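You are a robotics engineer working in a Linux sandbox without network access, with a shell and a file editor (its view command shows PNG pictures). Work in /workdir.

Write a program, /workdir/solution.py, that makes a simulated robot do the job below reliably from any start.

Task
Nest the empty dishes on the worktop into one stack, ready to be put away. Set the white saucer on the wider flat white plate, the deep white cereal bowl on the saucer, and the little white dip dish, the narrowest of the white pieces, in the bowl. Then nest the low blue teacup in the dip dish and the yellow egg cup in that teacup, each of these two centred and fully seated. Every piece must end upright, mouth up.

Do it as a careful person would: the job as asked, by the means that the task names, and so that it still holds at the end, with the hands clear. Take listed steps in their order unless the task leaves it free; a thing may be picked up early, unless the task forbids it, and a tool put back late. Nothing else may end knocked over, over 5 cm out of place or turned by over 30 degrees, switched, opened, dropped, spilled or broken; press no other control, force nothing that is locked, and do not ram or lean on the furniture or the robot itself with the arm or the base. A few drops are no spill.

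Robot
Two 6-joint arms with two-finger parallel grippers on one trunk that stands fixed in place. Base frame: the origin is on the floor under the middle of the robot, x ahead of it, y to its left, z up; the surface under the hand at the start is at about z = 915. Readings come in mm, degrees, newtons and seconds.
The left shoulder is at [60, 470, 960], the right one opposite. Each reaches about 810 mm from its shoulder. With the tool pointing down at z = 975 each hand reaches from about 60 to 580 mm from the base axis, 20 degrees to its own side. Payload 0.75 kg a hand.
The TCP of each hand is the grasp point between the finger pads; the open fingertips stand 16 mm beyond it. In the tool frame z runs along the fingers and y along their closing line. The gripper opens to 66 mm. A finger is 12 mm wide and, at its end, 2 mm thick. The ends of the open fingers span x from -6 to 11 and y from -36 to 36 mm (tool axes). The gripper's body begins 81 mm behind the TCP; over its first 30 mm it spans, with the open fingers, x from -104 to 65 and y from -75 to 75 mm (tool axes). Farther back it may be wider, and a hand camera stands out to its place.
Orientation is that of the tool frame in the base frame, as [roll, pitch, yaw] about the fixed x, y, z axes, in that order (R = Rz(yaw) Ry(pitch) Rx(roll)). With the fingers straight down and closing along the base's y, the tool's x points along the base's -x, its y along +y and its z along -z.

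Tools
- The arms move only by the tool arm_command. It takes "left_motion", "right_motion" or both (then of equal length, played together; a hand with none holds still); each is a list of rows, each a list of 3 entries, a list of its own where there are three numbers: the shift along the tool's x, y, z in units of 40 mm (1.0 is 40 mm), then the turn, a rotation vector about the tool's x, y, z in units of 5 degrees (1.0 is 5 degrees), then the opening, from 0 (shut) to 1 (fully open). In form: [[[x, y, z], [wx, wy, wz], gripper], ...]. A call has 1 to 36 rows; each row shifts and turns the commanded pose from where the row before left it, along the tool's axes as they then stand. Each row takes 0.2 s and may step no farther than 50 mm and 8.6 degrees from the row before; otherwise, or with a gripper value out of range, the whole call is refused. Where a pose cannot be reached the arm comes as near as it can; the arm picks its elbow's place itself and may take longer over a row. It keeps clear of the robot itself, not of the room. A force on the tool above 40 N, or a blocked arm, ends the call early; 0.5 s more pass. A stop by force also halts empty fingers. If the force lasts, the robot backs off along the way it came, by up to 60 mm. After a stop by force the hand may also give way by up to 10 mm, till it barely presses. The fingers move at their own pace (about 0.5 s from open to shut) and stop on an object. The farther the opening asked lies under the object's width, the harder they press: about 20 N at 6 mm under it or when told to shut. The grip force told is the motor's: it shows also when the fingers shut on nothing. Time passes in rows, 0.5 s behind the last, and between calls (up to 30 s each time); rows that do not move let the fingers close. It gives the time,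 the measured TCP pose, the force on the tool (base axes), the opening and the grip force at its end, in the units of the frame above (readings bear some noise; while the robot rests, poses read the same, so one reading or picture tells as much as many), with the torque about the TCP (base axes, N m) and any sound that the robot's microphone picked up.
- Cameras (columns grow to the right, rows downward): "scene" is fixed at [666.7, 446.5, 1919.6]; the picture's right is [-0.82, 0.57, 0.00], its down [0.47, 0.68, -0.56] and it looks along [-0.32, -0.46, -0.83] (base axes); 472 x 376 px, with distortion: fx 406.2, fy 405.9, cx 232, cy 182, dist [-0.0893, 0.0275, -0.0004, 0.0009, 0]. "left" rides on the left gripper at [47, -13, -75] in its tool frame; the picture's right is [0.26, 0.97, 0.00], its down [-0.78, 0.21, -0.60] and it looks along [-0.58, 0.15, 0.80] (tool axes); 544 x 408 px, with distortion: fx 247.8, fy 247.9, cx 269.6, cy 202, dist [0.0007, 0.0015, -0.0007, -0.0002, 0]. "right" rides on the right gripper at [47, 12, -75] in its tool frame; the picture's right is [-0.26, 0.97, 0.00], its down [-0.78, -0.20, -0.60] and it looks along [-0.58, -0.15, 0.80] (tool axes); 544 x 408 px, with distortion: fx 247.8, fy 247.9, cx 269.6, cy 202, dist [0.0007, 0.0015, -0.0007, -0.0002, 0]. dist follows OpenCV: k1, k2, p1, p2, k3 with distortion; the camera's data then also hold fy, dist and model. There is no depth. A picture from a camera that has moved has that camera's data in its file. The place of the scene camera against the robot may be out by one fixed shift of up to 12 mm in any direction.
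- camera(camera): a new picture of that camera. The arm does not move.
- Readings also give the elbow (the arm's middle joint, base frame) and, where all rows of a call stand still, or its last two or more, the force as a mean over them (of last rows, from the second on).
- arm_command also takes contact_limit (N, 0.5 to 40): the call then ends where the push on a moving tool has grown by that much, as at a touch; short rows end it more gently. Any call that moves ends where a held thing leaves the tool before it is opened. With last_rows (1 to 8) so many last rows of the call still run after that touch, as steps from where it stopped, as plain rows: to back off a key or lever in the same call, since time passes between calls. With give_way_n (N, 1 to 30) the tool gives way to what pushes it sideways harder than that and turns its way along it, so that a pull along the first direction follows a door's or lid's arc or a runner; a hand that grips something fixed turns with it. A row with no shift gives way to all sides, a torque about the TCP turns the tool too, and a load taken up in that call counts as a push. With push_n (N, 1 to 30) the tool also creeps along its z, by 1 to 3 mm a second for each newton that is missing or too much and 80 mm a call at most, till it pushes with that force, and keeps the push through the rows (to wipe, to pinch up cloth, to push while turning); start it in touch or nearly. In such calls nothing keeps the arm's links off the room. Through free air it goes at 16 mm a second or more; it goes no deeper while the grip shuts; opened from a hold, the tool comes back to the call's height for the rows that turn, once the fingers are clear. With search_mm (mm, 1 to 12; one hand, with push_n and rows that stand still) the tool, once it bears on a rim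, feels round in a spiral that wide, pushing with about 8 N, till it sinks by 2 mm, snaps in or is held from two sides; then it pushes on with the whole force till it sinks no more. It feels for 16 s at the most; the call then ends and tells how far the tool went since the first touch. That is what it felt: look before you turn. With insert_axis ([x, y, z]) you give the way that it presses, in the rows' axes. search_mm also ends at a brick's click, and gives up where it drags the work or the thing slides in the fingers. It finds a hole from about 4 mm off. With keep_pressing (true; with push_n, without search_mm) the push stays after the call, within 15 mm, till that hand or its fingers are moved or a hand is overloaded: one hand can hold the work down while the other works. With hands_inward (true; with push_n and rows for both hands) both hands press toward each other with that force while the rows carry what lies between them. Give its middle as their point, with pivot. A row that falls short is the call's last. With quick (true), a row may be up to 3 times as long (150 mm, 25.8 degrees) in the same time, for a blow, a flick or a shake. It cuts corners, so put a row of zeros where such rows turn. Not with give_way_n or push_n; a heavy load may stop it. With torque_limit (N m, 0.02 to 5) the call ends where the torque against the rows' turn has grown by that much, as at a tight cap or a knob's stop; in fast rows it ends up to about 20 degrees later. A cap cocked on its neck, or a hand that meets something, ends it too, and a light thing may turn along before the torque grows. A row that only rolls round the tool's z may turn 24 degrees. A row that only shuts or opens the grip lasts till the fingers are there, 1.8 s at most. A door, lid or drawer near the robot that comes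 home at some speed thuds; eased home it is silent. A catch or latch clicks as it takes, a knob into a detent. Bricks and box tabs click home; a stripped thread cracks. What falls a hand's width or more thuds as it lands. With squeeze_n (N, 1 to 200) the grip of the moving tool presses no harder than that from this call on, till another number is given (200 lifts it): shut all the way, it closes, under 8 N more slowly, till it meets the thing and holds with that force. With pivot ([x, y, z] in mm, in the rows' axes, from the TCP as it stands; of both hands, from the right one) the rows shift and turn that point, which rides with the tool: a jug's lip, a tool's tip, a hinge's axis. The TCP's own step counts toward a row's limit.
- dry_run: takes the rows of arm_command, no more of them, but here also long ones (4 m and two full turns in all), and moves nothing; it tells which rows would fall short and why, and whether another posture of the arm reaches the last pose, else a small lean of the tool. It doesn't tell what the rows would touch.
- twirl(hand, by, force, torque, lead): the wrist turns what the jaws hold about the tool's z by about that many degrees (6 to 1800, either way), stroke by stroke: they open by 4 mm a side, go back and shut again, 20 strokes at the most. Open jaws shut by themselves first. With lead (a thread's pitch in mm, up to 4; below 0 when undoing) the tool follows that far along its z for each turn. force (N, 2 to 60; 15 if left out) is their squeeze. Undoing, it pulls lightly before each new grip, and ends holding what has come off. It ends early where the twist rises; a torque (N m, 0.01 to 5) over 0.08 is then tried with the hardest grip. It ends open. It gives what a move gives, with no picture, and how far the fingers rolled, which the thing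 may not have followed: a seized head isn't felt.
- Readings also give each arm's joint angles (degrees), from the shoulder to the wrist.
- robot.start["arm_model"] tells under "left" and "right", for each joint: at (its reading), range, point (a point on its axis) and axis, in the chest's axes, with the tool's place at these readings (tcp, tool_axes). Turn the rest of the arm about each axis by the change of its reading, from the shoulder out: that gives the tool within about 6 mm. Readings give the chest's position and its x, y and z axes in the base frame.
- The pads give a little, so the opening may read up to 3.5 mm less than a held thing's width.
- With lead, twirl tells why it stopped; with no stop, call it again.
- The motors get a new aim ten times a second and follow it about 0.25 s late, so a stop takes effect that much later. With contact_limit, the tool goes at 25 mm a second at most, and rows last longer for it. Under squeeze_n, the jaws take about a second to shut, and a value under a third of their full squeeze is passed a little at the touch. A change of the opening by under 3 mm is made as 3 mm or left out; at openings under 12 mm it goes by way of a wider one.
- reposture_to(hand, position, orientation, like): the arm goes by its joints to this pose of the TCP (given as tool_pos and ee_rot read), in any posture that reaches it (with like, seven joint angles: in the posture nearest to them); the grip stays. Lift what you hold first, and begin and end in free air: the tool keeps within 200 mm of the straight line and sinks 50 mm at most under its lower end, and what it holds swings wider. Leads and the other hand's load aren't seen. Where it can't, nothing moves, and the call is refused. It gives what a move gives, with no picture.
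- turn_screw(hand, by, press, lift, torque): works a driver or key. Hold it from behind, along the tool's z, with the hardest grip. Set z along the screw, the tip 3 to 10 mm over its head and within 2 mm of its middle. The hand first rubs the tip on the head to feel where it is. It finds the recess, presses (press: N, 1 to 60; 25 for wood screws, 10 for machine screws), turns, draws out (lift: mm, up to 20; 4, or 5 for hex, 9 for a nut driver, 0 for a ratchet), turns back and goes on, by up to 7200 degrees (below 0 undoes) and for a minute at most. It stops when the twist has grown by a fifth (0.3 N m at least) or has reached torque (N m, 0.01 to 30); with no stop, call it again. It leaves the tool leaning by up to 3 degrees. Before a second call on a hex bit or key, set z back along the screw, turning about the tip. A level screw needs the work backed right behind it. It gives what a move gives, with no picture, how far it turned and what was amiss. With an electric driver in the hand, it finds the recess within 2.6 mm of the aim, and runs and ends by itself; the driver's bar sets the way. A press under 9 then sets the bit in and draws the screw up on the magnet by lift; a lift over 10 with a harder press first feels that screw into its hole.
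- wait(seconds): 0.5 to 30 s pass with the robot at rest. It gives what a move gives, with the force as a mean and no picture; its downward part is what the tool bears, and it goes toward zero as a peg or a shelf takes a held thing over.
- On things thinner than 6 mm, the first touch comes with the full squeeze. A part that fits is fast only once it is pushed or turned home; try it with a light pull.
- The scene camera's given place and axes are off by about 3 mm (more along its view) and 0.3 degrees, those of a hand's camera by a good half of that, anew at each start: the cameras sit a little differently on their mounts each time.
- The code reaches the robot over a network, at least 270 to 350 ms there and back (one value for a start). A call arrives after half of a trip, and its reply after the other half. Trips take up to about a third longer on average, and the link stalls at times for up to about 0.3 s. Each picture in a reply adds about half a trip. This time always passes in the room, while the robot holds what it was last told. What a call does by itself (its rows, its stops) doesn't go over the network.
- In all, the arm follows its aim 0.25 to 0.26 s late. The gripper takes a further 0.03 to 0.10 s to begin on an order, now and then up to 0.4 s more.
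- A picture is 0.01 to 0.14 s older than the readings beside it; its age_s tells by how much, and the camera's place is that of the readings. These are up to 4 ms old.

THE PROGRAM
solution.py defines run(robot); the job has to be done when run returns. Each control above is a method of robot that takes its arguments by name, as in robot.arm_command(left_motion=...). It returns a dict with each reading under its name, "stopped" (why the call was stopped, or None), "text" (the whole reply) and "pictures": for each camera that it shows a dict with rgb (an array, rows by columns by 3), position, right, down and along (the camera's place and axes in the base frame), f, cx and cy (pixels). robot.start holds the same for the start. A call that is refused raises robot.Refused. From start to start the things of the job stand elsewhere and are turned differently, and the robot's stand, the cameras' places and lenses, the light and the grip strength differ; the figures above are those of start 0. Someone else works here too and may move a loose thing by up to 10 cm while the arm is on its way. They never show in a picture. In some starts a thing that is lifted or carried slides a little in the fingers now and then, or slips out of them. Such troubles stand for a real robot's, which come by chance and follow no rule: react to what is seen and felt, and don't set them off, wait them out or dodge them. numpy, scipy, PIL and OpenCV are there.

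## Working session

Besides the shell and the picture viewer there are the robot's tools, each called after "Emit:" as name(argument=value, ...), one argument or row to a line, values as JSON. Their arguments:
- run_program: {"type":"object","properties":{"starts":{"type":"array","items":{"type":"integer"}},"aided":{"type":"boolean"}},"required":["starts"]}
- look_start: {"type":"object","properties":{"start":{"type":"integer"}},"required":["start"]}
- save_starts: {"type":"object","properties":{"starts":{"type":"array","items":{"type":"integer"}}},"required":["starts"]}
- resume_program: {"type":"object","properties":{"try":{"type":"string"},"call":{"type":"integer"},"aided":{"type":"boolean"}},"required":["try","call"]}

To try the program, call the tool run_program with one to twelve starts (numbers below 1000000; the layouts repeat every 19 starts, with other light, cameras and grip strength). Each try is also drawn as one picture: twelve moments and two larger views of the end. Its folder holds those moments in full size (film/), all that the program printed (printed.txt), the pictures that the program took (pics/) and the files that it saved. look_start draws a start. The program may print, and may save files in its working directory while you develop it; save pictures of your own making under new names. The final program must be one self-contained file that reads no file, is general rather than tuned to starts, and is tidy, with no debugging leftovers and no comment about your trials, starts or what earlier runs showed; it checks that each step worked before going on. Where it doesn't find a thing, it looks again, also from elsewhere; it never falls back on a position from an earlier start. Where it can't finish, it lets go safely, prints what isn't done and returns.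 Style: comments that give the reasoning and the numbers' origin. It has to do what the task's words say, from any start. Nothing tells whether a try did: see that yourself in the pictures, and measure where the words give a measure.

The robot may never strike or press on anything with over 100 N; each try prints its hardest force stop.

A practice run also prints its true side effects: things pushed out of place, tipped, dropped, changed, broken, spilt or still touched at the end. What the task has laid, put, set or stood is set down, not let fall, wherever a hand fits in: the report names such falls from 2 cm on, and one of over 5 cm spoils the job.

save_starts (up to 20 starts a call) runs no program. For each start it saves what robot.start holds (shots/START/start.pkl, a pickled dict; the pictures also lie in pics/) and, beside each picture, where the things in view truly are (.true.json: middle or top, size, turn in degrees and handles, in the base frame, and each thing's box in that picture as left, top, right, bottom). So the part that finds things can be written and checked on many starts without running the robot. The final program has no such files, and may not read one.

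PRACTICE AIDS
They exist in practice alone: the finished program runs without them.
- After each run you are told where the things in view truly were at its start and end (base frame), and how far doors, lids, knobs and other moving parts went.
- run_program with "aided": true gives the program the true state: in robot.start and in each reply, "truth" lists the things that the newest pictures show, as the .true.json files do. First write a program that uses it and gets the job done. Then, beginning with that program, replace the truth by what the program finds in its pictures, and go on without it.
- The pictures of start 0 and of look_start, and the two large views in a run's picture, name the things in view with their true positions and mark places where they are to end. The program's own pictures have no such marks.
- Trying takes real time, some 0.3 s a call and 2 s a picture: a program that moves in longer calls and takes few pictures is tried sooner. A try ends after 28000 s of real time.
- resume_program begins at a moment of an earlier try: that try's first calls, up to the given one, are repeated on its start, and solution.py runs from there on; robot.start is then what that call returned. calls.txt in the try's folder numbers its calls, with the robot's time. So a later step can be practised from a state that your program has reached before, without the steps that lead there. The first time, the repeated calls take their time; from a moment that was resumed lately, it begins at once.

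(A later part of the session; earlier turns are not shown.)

Emit:
run_program(
  starts=[146,147,148,149,150,151,152,153,154,155,156,157],
)

```text
start 146: the program ran to its end; ended at 500 s after 215 calls; force stops 0; side effects: none; picture: runs/037_start146/film.png
truly, at the start (base frame, mm): saucer middle [273.0, 283.0, 925.0], turned -95.0 degrees; side plate middle [352.0, 55.0, 925.0], turned -2.0 degrees; cereal bowl middle [346.0, -208.0, 949.0], turned -76.0 degrees; dip dish middle [547.0, -148.0, 930.0], turned 48.0 degrees; teacup middle [497.0, 262.0, 946.0], turned 172.0 degrees; egg cup middle [537.0, 47.0, 946.0], turned 107.0 degrees
truly, at the end (base frame, mm): saucer middle [353.0, 54.0, 931.0], turned -93.0 degrees; side plate middle [352.0, 55.0, 925.0], turned -2.0 degrees; cereal bowl middle [356.0, 53.0, 961.0], turned -54.0 degrees; dip dish middle [361.0, 53.0, 950.0], turned 79.0 degrees; teacup middle [353.0, 55.0, 977.0], turned 166.0 degrees; egg cup middle [365.0, 51.0, 983.0], turned 97.0 degrees; blue dish cloth middle [566.0, -586.0, 919.0], its own corners [[584.0, -589.0, 917.0], [485.0, -655.0, 919.0], [630.0, -643.0, 916.0], [623.0, -498.0, 918.0]], 73% lying open
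truly, parts that move: kettle switch turns from 0 (shut) to 14 (open) degrees: 0 at the start, 0 to 0 on the way, 0 at the end; kettle lid turns from 0 (shut) to 82 (open) degrees: -0 at the start, -0 to -0 on the way, -0 at the end; spray bottle trigger turns from 0 (shut) to 20 (open) degrees: -0 at the start, -0 to -0 on the way, -0 at the end
All six dishes are nested.

start 147: the program ran to its end; ended at 607 s after 280 calls; force stops 0; side effects: none; picture: runs/037_start147/film.png
truly, at the start (base frame, mm): saucer middle [358.0, 306.0, 925.0], turned -107.0 degrees; side plate middle [379.0, -50.0, 925.0], turned -8.0 degrees; cereal bowl middle [365.0, -399.0, 949.0], turned 88.0 degrees; dip dish middle [546.0, -321.0, 930.0], turned 106.0 degrees; teacup middle [539.0, 185.0, 946.0], turned 44.0 degrees; egg cup middle [685.0, -157.0, 946.0], turned -179.0 degrees; dish brush middle [580.0, 580.0, 935.0], turned 88.0 degrees
truly, at the end (base frame, mm): saucer middle [383.0, -46.0, 931.0], turned -134.0 degrees; side plate middle [379.0, -47.0, 925.0], turned -8.0 degrees; cereal bowl middle [390.0, -48.0, 961.0], turned 126.0 degrees; dip dish middle [395.0, -48.0, 950.0], turned 117.0 degrees; teacup middle [403.0, -47.0, 977.0], turned 4.0 degrees; egg cup middle [390.0, -49.0, 983.0], turned 170.0 degrees; dish brush middle [580.0, 580.0, 935.0], turned 88.0 degrees
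truly, parts that move: kettle lid turns from 0 (shut) to 82 (open) degrees: -0 at the start, -0 to -0 on the way, -0 at the end; kettle switch turns from 0 (shut) to 14 (open) degrees: 0 at the start, 0 to 0 on the way, 0 at the end; spray bottle trigger turns from 0 (shut) to 20 (open) degrees: -0 at the start, -0 to -0 on the way, -0 at the end; top drawer slides from 0 (shut) to 575 (open) mm: 0 at the start, 0 to 0 on the way, 0 at the end; second drawer slides from 0 (shut) to 575 (open) mm: 0 at the start, 0 to 0 on the way, 0 at the end
Setback: the bowl is not where it was
All six dishes are nested.

start 148: the program ran to its end; ended at 471 s after 211 calls; force stops 0; side effects: none; picture: runs/037_start148/film.png
truly, at the start (base frame, mm): saucer middle [327.0, 396.0, 925.0], turned 73.0 degrees; side plate middle [365.0, 49.0, 925.0], turned -92.0 degrees; cereal bowl middle [358.0, -320.0, 949.0], turned -21.0 degrees; dip dish middle [556.0, -112.0, 930.0], turned -49.0 degrees; teacup middle [519.0, 296.0, 946.0], turned 62.0 degrees; egg cup middle [672.0, -54.0, 946.0], turned -119.0 degrees; blue dish cloth middle [566.0, -636.0, 919.0], its own corners [[584.0, -639.0, 917.0], [485.0, -705.0, 919.0], [631.0, -693.0, 916.0], [623.0, -548.0, 918.0]], 73% lying open; kettle switch middle [678.0, -344.0, 953.0], turned to 0.0 degrees (shut 0.0, open 14.0)
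truly, at the end (base frame, mm): saucer middle [366.0, 48.0, 931.0], turned 64.0 degrees; side plate middle [365.0, 49.0, 925.0], turned -92.0 degrees; cereal bowl middle [367.0, 49.0, 961.0], turned -21.0 degrees; dip dish middle [372.0, 49.0, 950.0], turned -16.0 degrees; teacup middle [377.0, 52.0, 977.0], turned 33.0 degrees; egg cup middle [672.0, -54.0, 946.0], turned -119.0 degrees; blue dish cloth middle [566.0, -636.0, 919.0], its own corners [[584.0, -639.0, 917.0], [485.0, -705.0, 919.0], [631.0, -693.0, 916.0], [623.0, -548.0, 918.0]], 73% lying open
truly, parts that move: kettle switch turns from 0 (shut) to 14 (open) degrees: 0 at the start, 0 to 0 on the way, 0 at the end; kettle lid turns from 0 (shut) to 82 (open) degrees: -0 at the start, -0 to -0 on the way, -0 at the end; second drawer slides from 0 (shut) to 575 (open) mm: 0 at the start, 0 to 0 on the way, 0 at the end; left base cupboard door turns from 0 (shut) to 108 (open) degrees: 0 at the start, 0 to 0 on the way, 0 at the end; spray bottle trigger turns from 0 (shut) to 20 (open) degrees: -0 at the start, -0 to -0 on the way, -0 at the end
Setback: the bowl is not where it was
Stopped: no arm can bring the egg cup to the stack.
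Not in the stack: egg cup

start 149: the program ran to its end; ended at 601 s after 271 calls; force stops 0; side effects: none; picture: runs/037_start149/film.png
truly, at the start (base frame, mm): saucer middle [396.0, 325.0, 925.0], turned 95.0 degrees; side plate middle [378.0, 28.0, 925.0], turned 94.0 degrees; cereal bowl middle [349.0, -231.0, 949.0], turned 70.0 degrees; dip dish middle [546.0, -284.0, 930.0], turned 152.0 degrees; teacup middle [589.0, 198.0, 946.0], turned 93.0 degrees; egg cup middle [720.0, -155.0, 946.0], turned -142.0 degrees; dish brush middle [580.0, 680.0, 935.0], turned 88.0 degrees
truly, at the end (base frame, mm): saucer middle [381.0, 26.0, 931.0], turned 53.0 degrees; side plate middle [378.0, 28.0, 925.0], turned 94.0 degrees; cereal bowl middle [382.0, 27.0, 961.0], turned 80.0 degrees; dip dish middle [381.0, 30.0, 950.0], turned -158.0 degrees; teacup middle [382.0, 38.0, 977.0], turned 83.0 degrees; egg cup middle [380.0, 25.0, 983.0], turned -152.0 degrees
truly, parts that move: kettle lid turns from 0 (shut) to 82 (open) degrees: -0 at the start, -0 to -0 on the way, -0 at the end; kettle switch turns from 0 (shut) to 14 (open) degrees: 0 at the start, 0 to 0 on the way, 0 at the end; spray bottle trigger turns from 0 (shut) to 20 (open) degrees: -0 at the start, -0 to -0 on the way, -0 at the end; top drawer slides from 0 (shut) to 575 (open) mm: 0 at the start, 0 to 0 on the way, 0 at the end; second drawer slides from 0 (shut) to 575 (open) mm: 0 at the start, 0 to 0 on the way, 0 at the end; left base cupboard door turns from 0 (shut) to 108 (open) degrees: 0 at the start, 0 to 0 on the way, 0 at the end
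Setback: the bowl is not where it was
All six dishes are nested.

start 150: the program ran to its end; ended at 303 s after 125 calls; force stops 0; side effects: none; picture: runs/037_start150/film.png
truly, at the start (base frame, mm): saucer middle [345.0, 342.0, 925.0], turned 4.0 degrees; side plate middle [463.0, 114.0, 925.0], turned -88.0 degrees; cereal bowl middle [368.0, -183.0, 949.0], turned -118.0 degrees; dip dish middle [549.0, -81.0, 930.0], turned 148.0 degrees; teacup middle [535.0, 297.0, 946.0], turned 106.0 degrees; egg cup middle [670.0, -63.0, 946.0], turned 165.0 degrees; blue dish cloth middle [616.0, -536.0, 919.0], its own corners [[634.0, -539.0, 917.0], [535.0, -605.0, 919.0], [681.0, -593.0, 916.0], [673.0, -448.0, 918.0]], 73% lying open
truly, at the end (base frame, mm): saucer middle [464.0, 115.0, 931.0], turned -19.0 degrees; side plate middle [463.0, 116.0, 925.0], turned -86.0 degrees; cereal bowl middle [465.0, 116.0, 961.0], turned -104.0 degrees; dip dish middle [549.0, -81.0, 930.0], turned 148.0 degrees; teacup middle [535.0, 297.0, 946.0], turned 106.0 degrees; egg cup middle [670.0, -63.0, 946.0], turned 165.0 degrees; blue dish cloth middle [616.0, -536.0, 919.0], its own corners [[634.0, -539.0, 917.0], [535.0, -605.0, 919.0], [681.0, -593.0, 916.0], [673.0, -448.0, 918.0]], 73% lying open
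truly, parts that move: kettle switch turns from 0 (shut) to 14 (open) degrees: 0 at the start, 0 to 0 on the way, 0 at the end; kettle lid turns from 0 (shut) to 82 (open) degrees: -0 at the start, -0 to -0 on the way, -0 at the end; spray bottle trigger turns from 0 (shut) to 20 (open) degrees: -0 at the start, -0 to -0 on the way, -0 at the end; top drawer slides from 0 (shut) to 575 (open) mm: 0 at the start, 0 to 0 on the way, 0 at the end
Setback: the saucer is not where it was
Stopped: no arm can bring the dip dish to the stack.
Not in the stack: dip dish, teacup, egg cup

start 151: the program ran to its end; ended at 722 s after 284 calls; force stops 0; side effects: none; picture: runs/037_start151/film.png
truly, at the start (base frame, mm): saucer middle [287.0, 715.0, 925.0], turned 153.0 degrees; side plate middle [373.0, 362.0, 925.0], turned -107.0 degrees; cereal bowl middle [306.0, 68.0, 949.0], turned -52.0 degrees; dip dish middle [531.0, 85.0, 930.0], turned 100.0 degrees; teacup middle [521.0, 648.0, 946.0], turned 36.0 degrees; egg cup middle [634.0, 278.0, 946.0], turned 130.0 degrees; ice cube tray middle [540.0, -520.0, 931.0], turned -88.0 degrees; blue dish cloth middle [566.0, -286.0, 919.0], its own corners [[584.0, -289.0, 917.0], [485.0, -355.0, 919.0], [631.0, -343.0, 916.0], [623.0, -198.0, 918.0]], 73% lying open; teaspoon middle [655.0, -530.0, 922.0], turned -80.0 degrees
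truly, at the end (base frame, mm): saucer middle [379.0, 363.0, 931.0], turned 100.0 degrees; side plate middle [373.0, 362.0, 925.0], turned -107.0 degrees; cereal bowl middle [382.0, 370.0, 961.0], turned -36.0 degrees; dip dish middle [386.0, 372.0, 950.0], turned 140.0 degrees; teacup middle [394.0, 372.0, 977.0], turned 3.0 degrees; egg cup middle [381.0, 371.0, 983.0], turned 131.0 degrees; ice cube tray middle [540.0, -520.0, 931.0], turned -88.0 degrees; blue dish cloth middle [566.0, -286.0, 919.0], its own corners [[584.0, -289.0, 917.0], [485.0, -355.0, 919.0], [631.0, -343.0, 916.0], [623.0, -198.0, 918.0]], 73% lying open
truly, parts that move: kettle switch turns from 0 (shut) to 14 (open) degrees: 0 at the start, 0 to 0 on the way, 0 at the end; kettle lid turns from 0 (shut) to 82 (open) degrees: -0 at the start, -0 to -0 on the way, -0 at the end; light switch rocker turns from -7 (shut) to 7 (open) degrees: 7 at the start, 7 to 7 on the way, 7 at the end; spray bottle trigger turns from 0 (shut) to 20 (open) degrees: -0 at the start, -0 to -0 on the way, -0 at the end; top drawer slides from 0 (shut) to 575 (open) mm: 0 at the start, 0 to 0 on the way, 0 at the end; left base cupboard door turns from 0 (shut) to 108 (open) degrees: 0 at the start, 0 to 0 on the way, 0 at the end
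Setback: the saucer is not where it was
All six dishes are nested.

start 152: the program ran to its end; ended at 510 s after 225 calls; force stops 0; side effects: none; picture: runs/037_start152/film.png
truly, at the start (base frame, mm): saucer middle [435.0, 256.0, 925.0], turned 111.0 degrees; side plate middle [312.0, -138.0, 925.0], turned 7.0 degrees; cereal bowl middle [364.0, -496.0, 949.0], turned -12.0 degrees; dip dish middle [497.0, -333.0, 930.0], turned 86.0 degrees; teacup middle [485.0, 70.0, 946.0], turned -159.0 degrees; egg cup middle [666.0, -251.0, 946.0], turned -85.0 degrees; dish brush middle [530.0, 530.0, 935.0], turned 88.0 degrees
truly, at the end (base frame, mm): saucer middle [314.0, -135.0, 931.0], turned 62.0 degrees; side plate middle [312.0, -136.0, 925.0], turned 8.0 degrees; cereal bowl middle [314.0, -136.0, 961.0], turned 30.0 degrees; dip dish middle [315.0, -133.0, 950.0], turned 94.0 degrees; teacup middle [309.0, -128.0, 976.0], turned 146.0 degrees; egg cup middle [320.0, -135.0, 982.0], turned -63.0 degrees; dish brush middle [530.0, 530.0, 935.0], turned 88.0 degrees
truly, parts that move: kettle lid turns from 0 (shut) to 82 (open) degrees: -0 at the start, -0 to -0 on the way, -0 at the end; kettle switch turns from 0 (shut) to 14 (open) degrees: 0 at the start, 0 to 0 on the way, 0 at the end; spray bottle trigger turns from 0 (shut) to 20 (open) degrees: -0 at the start, -0 to -0 on the way, -0 at the end
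All six dishes are nested.

start 153: the program ran to its end; ended at 613 s after 278 calls; force stops 0; side effects: none; picture: runs/037_start153/film.png
truly, at the start (base frame, mm): saucer middle [345.0, 379.0, 925.0], turned 3.0 degrees; side plate middle [321.0, 39.0, 925.0], turned -5.0 degrees; cereal bowl middle [409.0, -341.0, 949.0], turned 22.0 degrees; dip dish middle [490.0, -172.0, 930.0], turned -104.0 degrees; teacup middle [501.0, 327.0, 946.0], turned -73.0 degrees; egg cup middle [664.0, -84.0, 946.0], turned -176.0 degrees
truly, at the end (base frame, mm): saucer middle [322.0, 59.0, 931.0], turned -25.0 degrees; side plate middle [319.0, 54.0, 925.0], turned -4.0 degrees; cereal bowl middle [323.0, 60.0, 961.0], turned 60.0 degrees; dip dish middle [321.0, 55.0, 950.0], turned -73.0 degrees; teacup middle [317.0, 49.0, 976.0], turned -125.0 degrees; egg cup middle [324.0, 60.0, 982.0], turned 169.0 degrees; blue dish cloth middle [566.0, -636.0, 919.0], its own corners [[584.0, -639.0, 917.0], [485.0, -705.0, 919.0], [630.0, -693.0, 916.0], [623.0, -548.0, 918.0]], 73% lying open
truly, parts that move: kettle switch turns from 0 (shut) to 14 (open) degrees: 0 at the start, 0 to 0 on the way, 0 at the end; kettle lid turns from 0 (shut) to 82 (open) degrees: -0 at the start, -0 to -0 on the way, -0 at the end; spray bottle trigger turns from 0 (shut) to 20 (open) degrees: -0 at the start, -0 to -0 on the way, -0 at the end; top drawer slides from 0 (shut) to 575 (open) mm: 0 at the start, 0 to 0 on the way, 0 at the end; second drawer slides from 0 (shut) to 575 (open) mm: 0 at the start, 0 to 0 on the way, 0 at the end; left base cupboard door turns from 0 (shut) to 108 (open) degrees: 0 at the start, 0 to 0 on the way, 0 at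 the end
Setback: the saucer is not where it was
All six dishes are nested.

start 154: the program ran to its end; ended at 605 s after 267 calls; force stops 0; side effects: none; picture: runs/037_start154/film.png
truly, at the start (base frame, mm): saucer middle [315.0, 353.0, 925.0], turned 67.0 degrees; side plate middle [408.0, -22.0, 925.0], turned 173.0 degrees; cereal bowl middle [386.0, -251.0, 949.0], turned 170.0 degrees; dip dish middle [577.0, -387.0, 930.0], turned -128.0 degrees; teacup middle [427.0, 163.0, 946.0], turned -161.0 degrees; egg cup middle [674.0, -140.0, 946.0], turned 126.0 degrees
truly, at the end (base frame, mm): saucer middle [399.0, -21.0, 931.0], turned 4.0 degrees; side plate middle [402.0, -19.0, 925.0], turned 171.0 degrees; cereal bowl middle [399.0, -21.0, 961.0], turned 170.0 degrees; dip dish middle [399.0, -16.0, 950.0], turned -79.0 degrees; teacup middle [392.0, -12.0, 977.0], turned 158.0 degrees; egg cup middle [404.0, -17.0, 983.0], turned 112.0 degrees
truly, parts that move: kettle switch turns from 0 (shut) to 14 (open) degrees: 0 at the start, 0 to 0 on the way, 0 at the end; kettle lid turns from 0 (shut) to 82 (open) degrees: -0 at the start, -0 to -0 on the way, -0 at the end; top drawer slides from 0 (shut) to 575 (open) mm: 0 at the start, 0 to 0 on the way, 0 at the end; second drawer slides from 0 (shut) to 575 (open) mm: 0 at the start, 0 to 0 on the way, 0 at the end; spray bottle trigger turns from 0 (shut) to 20 (open) degrees: -0 at the start, -0 to -0 on the way, -0 at the end
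All six dishes are nested.

start 155: the program ran to its end; ended at 698 s after 318 calls; force stops 0; side effects: none; picture: runs/037_start155/film.png
truly, at the start (base frame, mm): saucer middle [472.0, 218.0, 925.0], turned -97.0 degrees; side plate middle [470.0, 11.0, 925.0], turned -174.0 degrees; cereal bowl middle [401.0, -270.0, 949.0], turned 176.0 degrees; dip dish middle [598.0, -242.0, 930.0], turned 121.0 degrees; teacup middle [582.0, 373.0, 946.0], turned -176.0 degrees; egg cup middle [727.0, -163.0, 946.0], turned -116.0 degrees
truly, at the end (base frame, mm): saucer middle [472.0, 20.0, 931.0], turned -115.0 degrees; side plate middle [470.0, 22.0, 925.0], turned -171.0 degrees; cereal bowl middle [472.0, 21.0, 961.0], turned -179.0 degrees; dip dish middle [470.0, 25.0, 950.0], turned 154.0 degrees; teacup middle [463.0, 30.0, 977.0], turned 145.0 degrees; egg cup middle [474.0, 23.0, 983.0], turned -140.0 degrees
truly, parts that move: kettle switch turns from 0 (shut) to 14 (open) degrees: 0 at the start, 0 to 0 on the way, 0 at the end; kettle lid turns from 0 (shut) to 82 (open) degrees: -0 at the start, -0 to -0 on the way, -0 at the end; spray bottle trigger turns from 0 (shut) to 20 (open) degrees: -0 at the start, -0 to -0 on the way, -0 at the end
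Setback: the bowl has slid in the fingers
Setback: the dip dish is not where it was
All six dishes are nested.

start 156: the program ran to its end; ended at 573 s after 257 calls; force stops 0; side effects: none; picture: runs/037_start156/film.png
truly, at the start (base frame, mm): saucer middle [402.0, 337.0, 925.0], turned -142.0 degrees; side plate middle [449.0, 23.0, 925.0], turned -158.0 degrees; cereal bowl middle [402.0, -330.0, 949.0], turned -113.0 degrees; dip dish middle [669.0, -256.0, 930.0], turned -94.0 degrees; teacup middle [590.0, 300.0, 946.0], turned 63.0 degrees; egg cup middle [695.0, -107.0, 946.0], turned 121.0 degrees
truly, at the end (base frame, mm): saucer middle [451.0, 23.0, 931.0], turned 177.0 degrees; side plate middle [449.0, 23.0, 925.0], turned -158.0 degrees; cereal bowl middle [453.0, 23.0, 961.0], turned -113.0 degrees; dip dish middle [458.0, 22.0, 950.0], turned -83.0 degrees; teacup middle [465.0, 26.0, 976.0], turned 23.0 degrees; egg cup middle [453.0, 20.0, 983.0], turned 110.0 degrees
truly, parts that move: kettle switch turns from 0 (shut) to 14 (open) degrees: 0 at the start, 0 to 0 on the way, 0 at the end; kettle lid turns from 0 (shut) to 82 (open) degrees: -0 at the start, -0 to -0 on the way, -0 at the end; top drawer slides from 0 (shut) to 575 (open) mm: 0 at the start, 0 to 0 on the way, 0 at the end; second drawer slides from 0 (shut) to 575 (open) mm: 0 at the start, 0 to 0 on the way, 0 at the end; left base cupboard door turns from 0 (shut) to 108 (open) degrees: 0 at the start, 0 to 0 on the way, 0 at the end; spray bottle trigger turns from 0 (shut) to 20 (open) degrees: -0 at the start, -0 to -0 on the way, -0 at the end
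All six dishes are nested.

start 157: the program ran to its end; ended at 613 s after 284 calls; force stops 0; side effects: none; picture: runs/037_start157/film.png
truly, at the start (base frame, mm): saucer middle [286.0, 313.0, 925.0], turned -177.0 degrees; side plate middle [304.0, 105.0, 925.0], turned -90.0 degrees; cereal bowl middle [363.0, -138.0, 949.0], turned -15.0 degrees; dip dish middle [564.0, -50.0, 930.0], turned -72.0 degrees; teacup middle [508.0, 207.0, 946.0], turned -31.0 degrees; egg cup middle [661.0, -106.0, 946.0], turned 19.0 degrees; blue dish cloth middle [566.0, -586.0, 919.0], its own corners [[584.0, -589.0, 917.0], [485.0, -655.0, 919.0], [631.0, -643.0, 916.0], [623.0, -498.0, 918.0]], 73% lying open
truly, at the end (base frame, mm): saucer middle [306.0, 116.0, 931.0], turned -174.0 degrees; side plate middle [304.0, 113.0, 925.0], turned -89.0 degrees; cereal bowl middle [307.0, 117.0, 961.0], turned -21.0 degrees; dip dish middle [312.0, 116.0, 950.0], turned -77.0 degrees; teacup middle [319.0, 113.0, 976.0], turned -26.0 degrees; egg cup middle [308.0, 119.0, 983.0], turned 19.0 degrees; blue dish cloth middle [566.0, -586.0, 919.0], its own corners [[584.0, -589.0, 917.0], [485.0, -655.0, 919.0], [631.0, -643.0, 916.0], [623.0, -498.0, 918.0]], 73% lying open
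truly, parts that move: kettle switch turns from 0 (shut) to 14 (open) degrees: 0 at the start, 0 to 0 on the way, 0 at the end; kettle lid turns from 0 (shut) to 82 (open) degrees: -0 at the start, -0 to -0 on the way, -0 at the end; spray bottle trigger turns from 0 (shut) to 20 (open) degrees: -0 at the start, -0 to -0 on the way, -0 at the end; left base cupboard door turns from 0 (shut) to 108 (open) degrees: 0 at the start, 0 to 0 on the way, 0 at the end
All six dishes are nested.
```

```bash
cd /workdir && cat src/d_plan.py
```

```text
# ---------------------------------------------------------------- planning

HEADROOM = 30              # kept on every way: the joints sag by up to 1 cm, and the readings err by as much
STANDOFF = 45              # the fingers come and go from this far out, which is clear of every rim
OVERVIEW = 110             # from this far back the hand's camera has the whole of a dish between the fingers
CLUTTER_TOP = TABLE + 285  # over the tallest things at the back, kettle and bottles
MIDDLE, HALF_DEPTH, HALF_WIDTH = np.array([520, 80, TABLE]), 340, 780  # the part of the top within reach
BEARINGS = np.arange(0, 360, 10)
# Plans are compared by a cost that is 1 for a joint at the end of its planned range, or for 12 mm too little room.
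HANDLING = 8   # for setting a dish down on the way, where it may tip or slip
RECKLESS = 40  # a move is never worth this, which is 45 mm into a dish's headroom and beyond


def lack(room, wanted):
    """The cost of having less room than is wanted."""
    return (np.maximum(wanted - room, 0) / 12) ** 2


def height(spheres):
    return (spheres[..., 2] - spheres[..., 3]).min(-1) - TABLE


@dataclass(frozen=True)
class Hold:
    """A way for an arm to hold a dish; being round, the dish offers it at any bearing of its rim."""
    arm: Arm
    shape: Shape
    pitch: float
    side: int
    short: float = 0  # the fingers stop this much short on an egg cup that lies, to keep off the worktop

    def on(self, dish, bearing, standoff=0):
        """The tool's pose on the dish, or this far out along the fingers' way."""
        grip = self.shape.grip
        outward, _, along_wall = about(Y_AXIS, grip.lean).T
        y, z = self.side * outward, -along_wall
        R = np.c_[np.cross(y, z), y, z] @ about(Y_AXIS, self.pitch)
        # Pitched fingers turn about the TCP, which keeps what touches the wall evenly about the bearing.
        place = [grip.tips[0], 0, grip.tips[1]] + along_wall * abs(R @ TIPS @ z) - R[:, 2] * FLAT * self.short
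        section = dish.pose @ frame(about(UP, bearing), np.zeros(3))
        way_out = UP if self.short else section[..., :3, :3] @ about(Y_AXIS, grip.slope) @ UP
        return shifted(section @ frame(R, place), way_out * standoff)

    def facing(self, dish, bearing, distance):
        """The pose on the dish, drawn back along the fingers so that the camera has it in view."""
        return self.on(dish, bearing) @ frame(np.eye(3), [10, 0, -distance])

    @property
    def load(self):
        """The dish as it is expected to hang, in the tool frame."""
        dish = Dish(self.shape, np.zeros(3))
        pose = self.on(dish, 0)
        return dish.moved(inv(pose) @ turned_about(apply(pose, TIPS), Y_AXIS * -self.shape.grip.sag))


@dataclass(frozen=True)
class Move:
    """The plan for carrying a dish: how it starts, passes and ends, and at which bearing it is held on the way."""
    cost: float
    hold: Hold
    origin: Dish
    way: list
    bearings: np.ndarray
    goal: Dish  # on the bare worktop; None for the stack

    @property
    def postures(self):
        arm = self.hold.arm
        return arm.joints(arm.eased(np.array(list(map(self.hold.on, self.way, self.bearings)))))


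def stroke(cup, R):
    """First and last pose of the push that tips a teacup back from its side.

    Its weight acts 9 mm from the edge of its foot, so it falls upright once the top of its rim has gone
    back by 25 mm.  The fingers meet the rim 22 mm above their tips.
    """
    crest = cup.top + cup.shape.radius * unit(UP - cup.axis * cup.axis[2])
    return np.array([frame(R, crest + unit(cup.axis * FLAT) * ahead + R @ ([0, 0, 22] - TIPS)) for ahead in (30, -35)])


def cheapest(moves):
    return min(filter(None, moves), key=lambda move: move.cost, default=None)


class Worktop:
    """What is known to stand where, and the room that this leaves."""

    def __init__(self, arms):
        self.arms = arms
        self.loose = {}           # the dishes that are not yet part of the stack, by shape
        self.stack = []           # plate first
        self.places = []          # each dish that a hand has seen, wherever it stood
        self.handle = 0           # the bearing of the teacup's handle
        self.failed = Counter()   # how often each hold has gone wrong
        self.blocked = []         # the holds in which the empty hand has met something

    @property
    def next(self):
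        return ORDER[len(self.stack)] if len(self.stack) < len(ORDER) else None

    def aside(self, shape):
        """The teacup's handle comes to lie on the dip dish's rim, which puts the cup 5 mm away from it."""
        return about(UP, self.handle) @ X_AXIS * (-5 if shape.handle else 0)

    def leaning(self, shape):
        """The axis of a seated dish; the handle also leans the teacup by 4 degrees, and with it the egg cup."""
        return UP if shape.colour == WHITE else unit(self.aside(TEACUP) + 70 * UP)

    @property
    def seat(self):
        """The next dish, as it is to be set down."""
        foot = self.stack[-1].foot * FLAT + UP * (TABLE + sum(d.shape.floor for d in self.stack))
        if self.next is TEACUP:  # its handle touches the bowl's wall unless it keeps 3 mm off the bowl's middle too
            away, bowl = unit(self.aside(TEACUP)), self.stack[ORDER.index(BOWL)]
            foot += away * (3 + np.clip((bowl.foot - foot) @ away, 0, 6))
        return Dish(self.next, foot)

    def seated(self, doubt):
        """The stack with each dish standing on the floor of the last, under where its middle was seen."""
        dishes, level = [], TABLE
        for dish in self.stack:
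            axis, half = self.leaning(dish.shape), dish.shape.height / 2
            foot = dish.middle * FLAT + UP * (level + half) - axis * half
            dishes.append(Dish(dish.shape, foot, axis, ON_TABLE if dish.shape is PLATE else doubt))
            level += dish.shape.floor
        return dishes

    def fault(self, dish, under):
        """How badly a dish sits in another, as a share of what is allowed: off centre, too high or tilted.

        The allowances are what a seated dish may show, with 3 mm and 3 degrees for the measurement.
        """
        x, y, z = dish.middle - under.middle - self.aside(dish.shape)
        high = z - (dish.shape.height - under.shape.height) / 2 - under.shape.floor
        return max(np.hypot(x, y) / dish.shape.leeway, high / 6, length(swing(dish.axis, self.leaning(dish.shape))) / 8)

    def on_stack(self, dish):
        return (dish.foot[2] > dish.settled.foot[2] + 3
                and length((dish.foot - self.stack[0].foot)[:2]) < PLATE.radius + dish.shape.wall[0][0])

    def group(self, shape, doubt=None):
        """The dish as last seen on the worktop; or else the stack and what lies loose in it, all with this doubt."""
        if shape is not PLATE and not self.on_stack(self.loose[shape]):
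            return [self.loose[shape].settled]
        inside = list(filter(self.on_stack, self.loose.values()))
        if doubt is None:
            return [*self.seated(NUDGED), *inside]
        return [*self.seated(doubt), *(replace(dish, doubt=doubt) for dish in inside)]

    def whereabouts(self, shape):
        """The groups to look for, likeliest first: a dish that was held may have dropped into the stack, or off it."""
        groups = [self.group(shape)]
        if shape is self.next and any(hold.shape is shape for hold in self.failed):
            groups.append([*self.seated(NUDGED), replace(self.seat, doubt=ROUGH)])
        if groups[0][0].shape is not shape:
            groups.append([self.loose[shape].settled])
        return groups

    def record(self, group):
        """Note where a group of dishes has been seen."""
        if group[0].shape is PLATE:
            stack = group[:1]
            for under, before, dish in zip(self.stack, self.stack[1:], group[1:]):
                # A dish that is all but hidden is taken to have gone with the one under it.
                stack.append(dish if dish.plain else before.stepped(stack[-1].middle - under.middle))
            self.stack, group = stack, group[len(stack):]
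        self.loose.update({dish.shape: dish for dish in group})

    def has_room_for(self, group):
        """Whether that is on the top, and no other dish is known to stand there, which would then be what was seen."""
        known = [d for d in (*self.stack[:1], *self.loose.values()) if d.spread < 1]
        return (abs(group[0].foot - MIDDLE)[:2] < [HALF_DEPTH, HALF_WIDTH]).all() and not group[0].overlaps(known, 0.6)

    def cylinders(self, ignored):
        """Tops and radii of upright cylinders round the dishes and the arms' bases."""
        cylinders = [(d.top + UP * d.shape.radius * length(d.axis[:2]), d.shape.extent)
                     for d in (*self.stack, *self.loose.values()) if d.shape not in ignored]
        return [np.array(c) for c in zip(*cylinders, *((arm.shoulder + UP * 30, 80) for arm in self.arms))]

    def gap(self, spheres, ignored=()):
        tops, radii = self.cylinders(ignored)
        out, over = length(spheres[..., None, :2] - tops[:, :2]) - radii, spheres[..., None, 2] - tops[:, 2]
        distance = np.where((out > 0) & (over > 0), np.hypot(out, over), np.maximum(out, over))
        return (distance - spheres[..., 3:]).min((-1, -2))

    def overhang(self, spheres):
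        """How far the spheres reach back among the tub, rack and other things that are not modelled.

        Sure to be free is only the front of the top and a wedge that opens from each dish toward the robot.
        """
        x, y, z, radius = np.moveaxis(spheres, -1, 0)
        free = np.full(x.shape, 380.0)
        for dish in self.places:
            aside = np.maximum(abs(y - dish.foot[1]) - max(dish.shape.radius, 45), 0)
            free = np.maximum(free, dish.foot[0] + max(dish.shape.radius + 12, 55) - 1.5 * aside)
        return np.where(z - radius < CLUTTER_TOP, x + radius - free, -100).max(-1)

    def trouble(self, arm, poses, opening=FULL_OPENING, ignored=(), lean=0):
        """The cost of poses: strain, and being near dishes, the clutter or, with the gripper's body, the worktop."""
        postures = arm.joints(arm.eased(poses, lean))
        cost = strain(postures)
        spheres = arm.spheres(postures[cost < np.inf], opening)
        cost[cost < np.inf] += (lack(self.gap(spheres, ignored), HEADROOM) + lack(-self.overhang(spheres), 10)
                                + 2 * lack(height(spheres[:, 2 * len(FINGER):]), HEADROOM))
        return cost

    def grasp(self, hold, dish):
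        """The cost of taking or leaving a dish with this hold, at each bearing."""
        arm, opening, poses = hold.arm, hold.shape.grip.approach, hold.on(dish, BEARINGS)
        ignored = [hold.shape] + [d.shape for d in self.stack if self.on_stack(dish)]
        outside = hold.on(dish, BEARINGS, STANDOFF + hold.shape.grip.drag * self.on_stack(dish))
        cost = np.maximum(self.trouble(arm, poses, opening, ignored),
                          self.trouble(arm, outside, opening, ignored, lean=6))
        if dish.lying:  # the lower fingertip has to clear the worktop
            room = poses[:, 2] @ [*TIPS, 1] - abs(poses[:, 2, 1]) * opening / 2 - TABLE
            cost += np.where(room > 1, 4 * lack(room, 14), np.inf)
        # Short reaches sag least, and a wrist near its middle is ready for the next turn.
        postures = arm.joints(poses)
        return cost + (length(arm.chain(postures)[1] - arm.shoulder) / 700) ** 4 + (postures[:, 5] / 200) ** 2

    def route(self, hold, dish, goal):
        """The easiest move with this hold, or None.

        The dish goes low and straight, and is turned about its own axis on the way as the joints
        need it: the cheapest chain of bearings is found by dynamic programming.
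        """
        arm, shape, end = hold.arm, hold.shape, goal or self.seat
        first = self.grasp(hold, dish)
        last = self.grasp(hold, end) if first.min() < np.inf else first
        if last.min() == np.inf:
            return None
        first += np.minimum(self.trouble(arm, hold.facing(dish, BEARINGS, OVERVIEW), ignored=[shape]), 20) / 2
        if shape.handle:  # the fingers keep away from it
            first[abs(wrap(BEARINGS - self.handle)) < 50] = np.inf
        tops, radii = self.cylinders([shape])
        hanging = hold.load.moved(hold.on(Dish(shape, np.zeros(3)), 0)).lowest
        way = []
        for foot, axis in np.linspace([dish.foot, dish.axis], [end.foot, end.axis], 13):
            passing = Dish(shape, foot, unit(axis))
            beside = length((passing.middle - tops) * FLAT) - radii - shape.extent - HEADROOM
            ramps = tops[:, 2] - 2 * np.maximum(beside, 0)
            way.append(passing.stepped(UP * (max(*ramps, TABLE) + HEADROOM - hanging - passing.lowest)))
        table = self.trouble(arm, np.array([hold.on(passing, BEARINGS) for passing in way]), 0, [shape], lean=15)
        table[1:-1] *= 0.1
        cost, choices = first + table[0] / 2, []
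        for row in table[1:]:
            options = np.array([np.roll(cost, step) + 0.025 * step ** 2 for step in range(-2, 3)])
            choices.append(options.argmin(0) - 2)
            cost = options.min(0) + row
        cost += last
        chain = [cost.argmin()]
        for steps in reversed(choices):
            chain.insert(0, (chain[0] - steps[chain[0]]) % len(BEARINGS))
        # The camera is off the fingers' plane, and sees more of a leaning wall from its inner side.
        extra = (hold.side * arm.mount[1, 3] > 0) * shape.grip.lean / 30 + 1.5 * self.failed[hold]
        extra += 0 if dish.lying else (hold.pitch / 36) ** 2
        # What has stopped the hand is not modelled, and only a very different slant will pass it.
        extra += 2 * HANDLING * sum(other.arm is arm and other.shape is shape
                                    and abs(abs(other.pitch) - abs(hold.pitch)) <= 12 for other in self.blocked)
        origin = Dish(shape, np.r_[dish.middle[:2], dish.lowest]) if self.on_stack(dish) else dish.settled
        return Move(cost.min() + extra, hold, origin, way, BEARINGS[chain], goal) if cost.min() < RECKLESS else None

    def plan(self, dish, goal=None):
        """The easiest move that takes the dish to the stack or to a goal on the worktop, or None."""
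        most = 156 if goal and goal.lying else dish.shape.grip.pitch[goal is not None and not self.on_stack(dish)]
        pitches = {0, most, -most, *range(12, most, 12), *range(-12, -most, -12)}
        short = 8 * (dish.lying and dish.shape is EGG_CUP)
        if dish.shape is EGG_CUP:  # between these, the camera would look into the mouth and see too little of the cup
            pitches -= set(range(0, 55))
        return cheapest(self.route(Hold(arm, dish.shape, pitch, side, short), dish, goal)
                        for arm, pitch, side in product(self.arms, pitches, (1, -1)))

    def bare_spots(self, dish, view):
        """Where the dish could stop on its way to the stack, the likeliest by distance first."""
        def stretch(*ends):
            # An arm works best about 450 mm from its shoulder.
            return min(sum(((length(end - arm.shoulder) - 450) / 200) ** 4 for end in ends) for arm in self.arms)

        spots = MIDDLE + grid(220, 600, 25)
        skins = Dish(dish.shape, np.zeros(3)).skin() + np.insert(spots, 3, 0, 1)[:, None]
        front = min(d.foot[0] - d.shape.radius for d in self.places)  # the top is sure to reach this far
        margin = dish.shape.radius + 20  # the dish is set down by the readings, which err by up to 15 mm
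        free = (view.bare(spots, margin, self.places) & (spots[:, 0] > front + margin)
                & (self.gap(skins, [dish.shape]) > HEADROOM) & (self.overhang(skins) < 0))
        return sorted(spots[free], key=lambda spot: stretch(dish.foot, spot) + stretch(spot, self.seat.foot))

    def relays(self, dish, goals):
        """Moves to some of these goals, each charged with the next: on to the stack, or standing the dish up."""
        def relay(goal):
            move = self.plan(dish, goal)
            onward = move and self.plan(goal, goal.at_rest(UP) if goal.lying else None)
            return onward and replace(move, cost=move.cost + onward.cost + HANDLING * (1 + goal.lying))

        return islice(filter(None, map(relay, goals[:60])), 12)

    def best_move(self, dish, view):
        """The move to the stack; if that is awkward, perhaps one to a spot on the way there; or None.

        A far dish is known only to within 3 cm as yet, so it is tried even if it seems that much out of reach.
        """
        inward = unit(min((arm.shoulder - dish.foot for arm in self.arms), key=length) * FLAT)
        standing = [Dish(dish.shape, spot) for spot in self.bare_spots(dish, view)]
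        # An egg cup that lies with its mouth turned away has to be fetched nearer before it can be stood up.
        veers = (0, 60, -60) if dish.lying and dish.shape is EGG_CUP else ()
        lying = [goal.at_rest(about(UP, veer) @ dish.axis) for goal, veer in product(standing[:3], veers)]
        for nearer in (dish.stepped(inward * by) for by in (0, 15, 30)):
            move = None if dish.lying else self.plan(nearer)
            for goals in (standing, lying):
                if not move or move.cost > HANDLING + 3:
                    move = cheapest([move, *self.relays(nearer, goals)])
            if move:
                return move
        return None

    def fingertip_for(self, cup):
        """The arm and the hand's orientation that are easiest for tipping the teacup back."""
        yaw, lean, roll = np.array(list(product(range(-45, 46, 15), range(0, 71, 10), range(0, 360, 30)))).T
        options = []
        for arm in self.arms:
            R = about(UP, heading(cup.foot - arm.shoulder) + yaw) @ about(Y_AXIS, -lean) @ DOWNWARD @ about(UP, roll)
            poses = stroke(cup, R)
            cost = self.trouble(arm, np.array([*poses, *shifted(poses, UP * 35)]), 0, [cup.shape]).max(0)
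            cost += (lean / 30) ** 2 + (length(arm.joints(poses[0]) - arm.rest) / 130) ** 2
            options.append((cost.min(), arm, R[cost.argmin()]))
        cost, arm, R = min(options, key=lambda option: option[0])
        if cost > RECKLESS:
            raise Lost("the teacup lies where no hand can right it")
        return arm, R

    def vantage(self, arm, dishes, distance, earlier=()):
        """Cost and posture for looking at dishes from about this far, and from another side than the earlier eyes."""
        other, = (a for a in self.arms if a is not arm)
        obstacle = other.spheres(other.posture if other.load else other.rest, other.opening)
        target = np.mean([d.top for d in dishes[-2:]], axis=0)
        yaw, slope, roll, stretch = np.array(list(product(range(-90, 91, 15), range(25, 66, 10), range(0, 360, 30),
                                                          (1, 1.25, 1.55, 1.9)))).T
        sight = about(UP, heading(target - arm.shoulder) + yaw) @ about(Y_AXIS, 90 + slope) @ about(UP, roll)
        eyes = target - (distance * stretch)[:, None] * sight[:, :, 2]
        # The gap between the open fingers lies 5 degrees over the middle of the picture.
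        poses = frame(sight @ about(X_AXIS, -5), eyes) @ inv(arm.mount)
        postures = arm.joints(poses)
        # A flat view shows little of a dish, and a far one shows it small.
        cost = strain(postures) + lack(slope, 50) + 4 * (stretch - 1) + (length(postures - arm.rest) / 130) ** 2
        for eye in earlier:
            cost += lack(np.degrees(np.arccos(np.clip(sight[:, :, 2] @ unit(target - eye), -1, 1))), 40)
        best = np.argsort(cost)[:min(np.isfinite(cost).sum(), 250)]
        cost, eyes, postures, spheres = cost[best], eyes[best], postures[best], arm.spheres(postures[best])
        cost += (lack(self.gap(spheres), HEADROOM) + lack(-self.overhang(spheres), 10) + lack(height(spheres), 90)
                 + lack(apart(spheres, obstacle), 80))
        # The other hand should hide little of the rim, there and lower down.
        rims = np.vstack([circle(dishes[-1].shape.radius, 0, 12) + top for top in (dishes[-1].top, target)])
        lines, centres = unit(rims - eyes[:, None]), obstacle[:, :3] - eyes[:, None]
        misses = length(np.cross(lines[:, :, None], centres[:, None])) - obstacle[:, 3]
        cost += 6 * (misses.min(2) < 5).mean(1)
        for i in np.argsort(cost):
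            way = subdivided([arm.posture, postures[i], arm.rest], 4)
            if not other.load or apart(arm.spheres(way), obstacle).min() > 45:
                return cost[i], postures[i]
        return np.inf, None

    def clear_way(self, arm, postures):
        """The way through these postures, drawn back from the clutter and raised over the dishes as far as needed."""
        def body(way):
            return arm.spheres(way, arm.opening, arm.load)

        def ramped(needs):
            # Each need holds for 2 cm to either side and then eases off at 45 degrees.
            return (needs - np.maximum(abs(marks[:, None] - marks) - 20, 0)).max(1).clip(0)

        way = subdivided([arm.posture, *postures], 2.5 if arm.load else 3.5)
        marks = np.r_[0, np.cumsum(length(np.diff(body(way)[..., :3], axis=0)).mean(1))]
        pulls = np.minimum(ramped(self.overhang(body(way))), 1.5 * np.minimum(marks, marks[-1] - marks))
        way = arm.nudged(way, np.outer(-pulls, X_AXIS))
        rises = np.arange(0, 151, 6)
        spheres = body(arm.nudged(way[:, None], np.outer(rises, UP)))
        clear = np.minimum(np.minimum(self.gap(spheres), height(spheres)), HEADROOM - 4)
        way = arm.nudged(way, np.outer(ramped(rises[clear.argmax(1)]), UP))
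        return [*way, postures[-1]]
```

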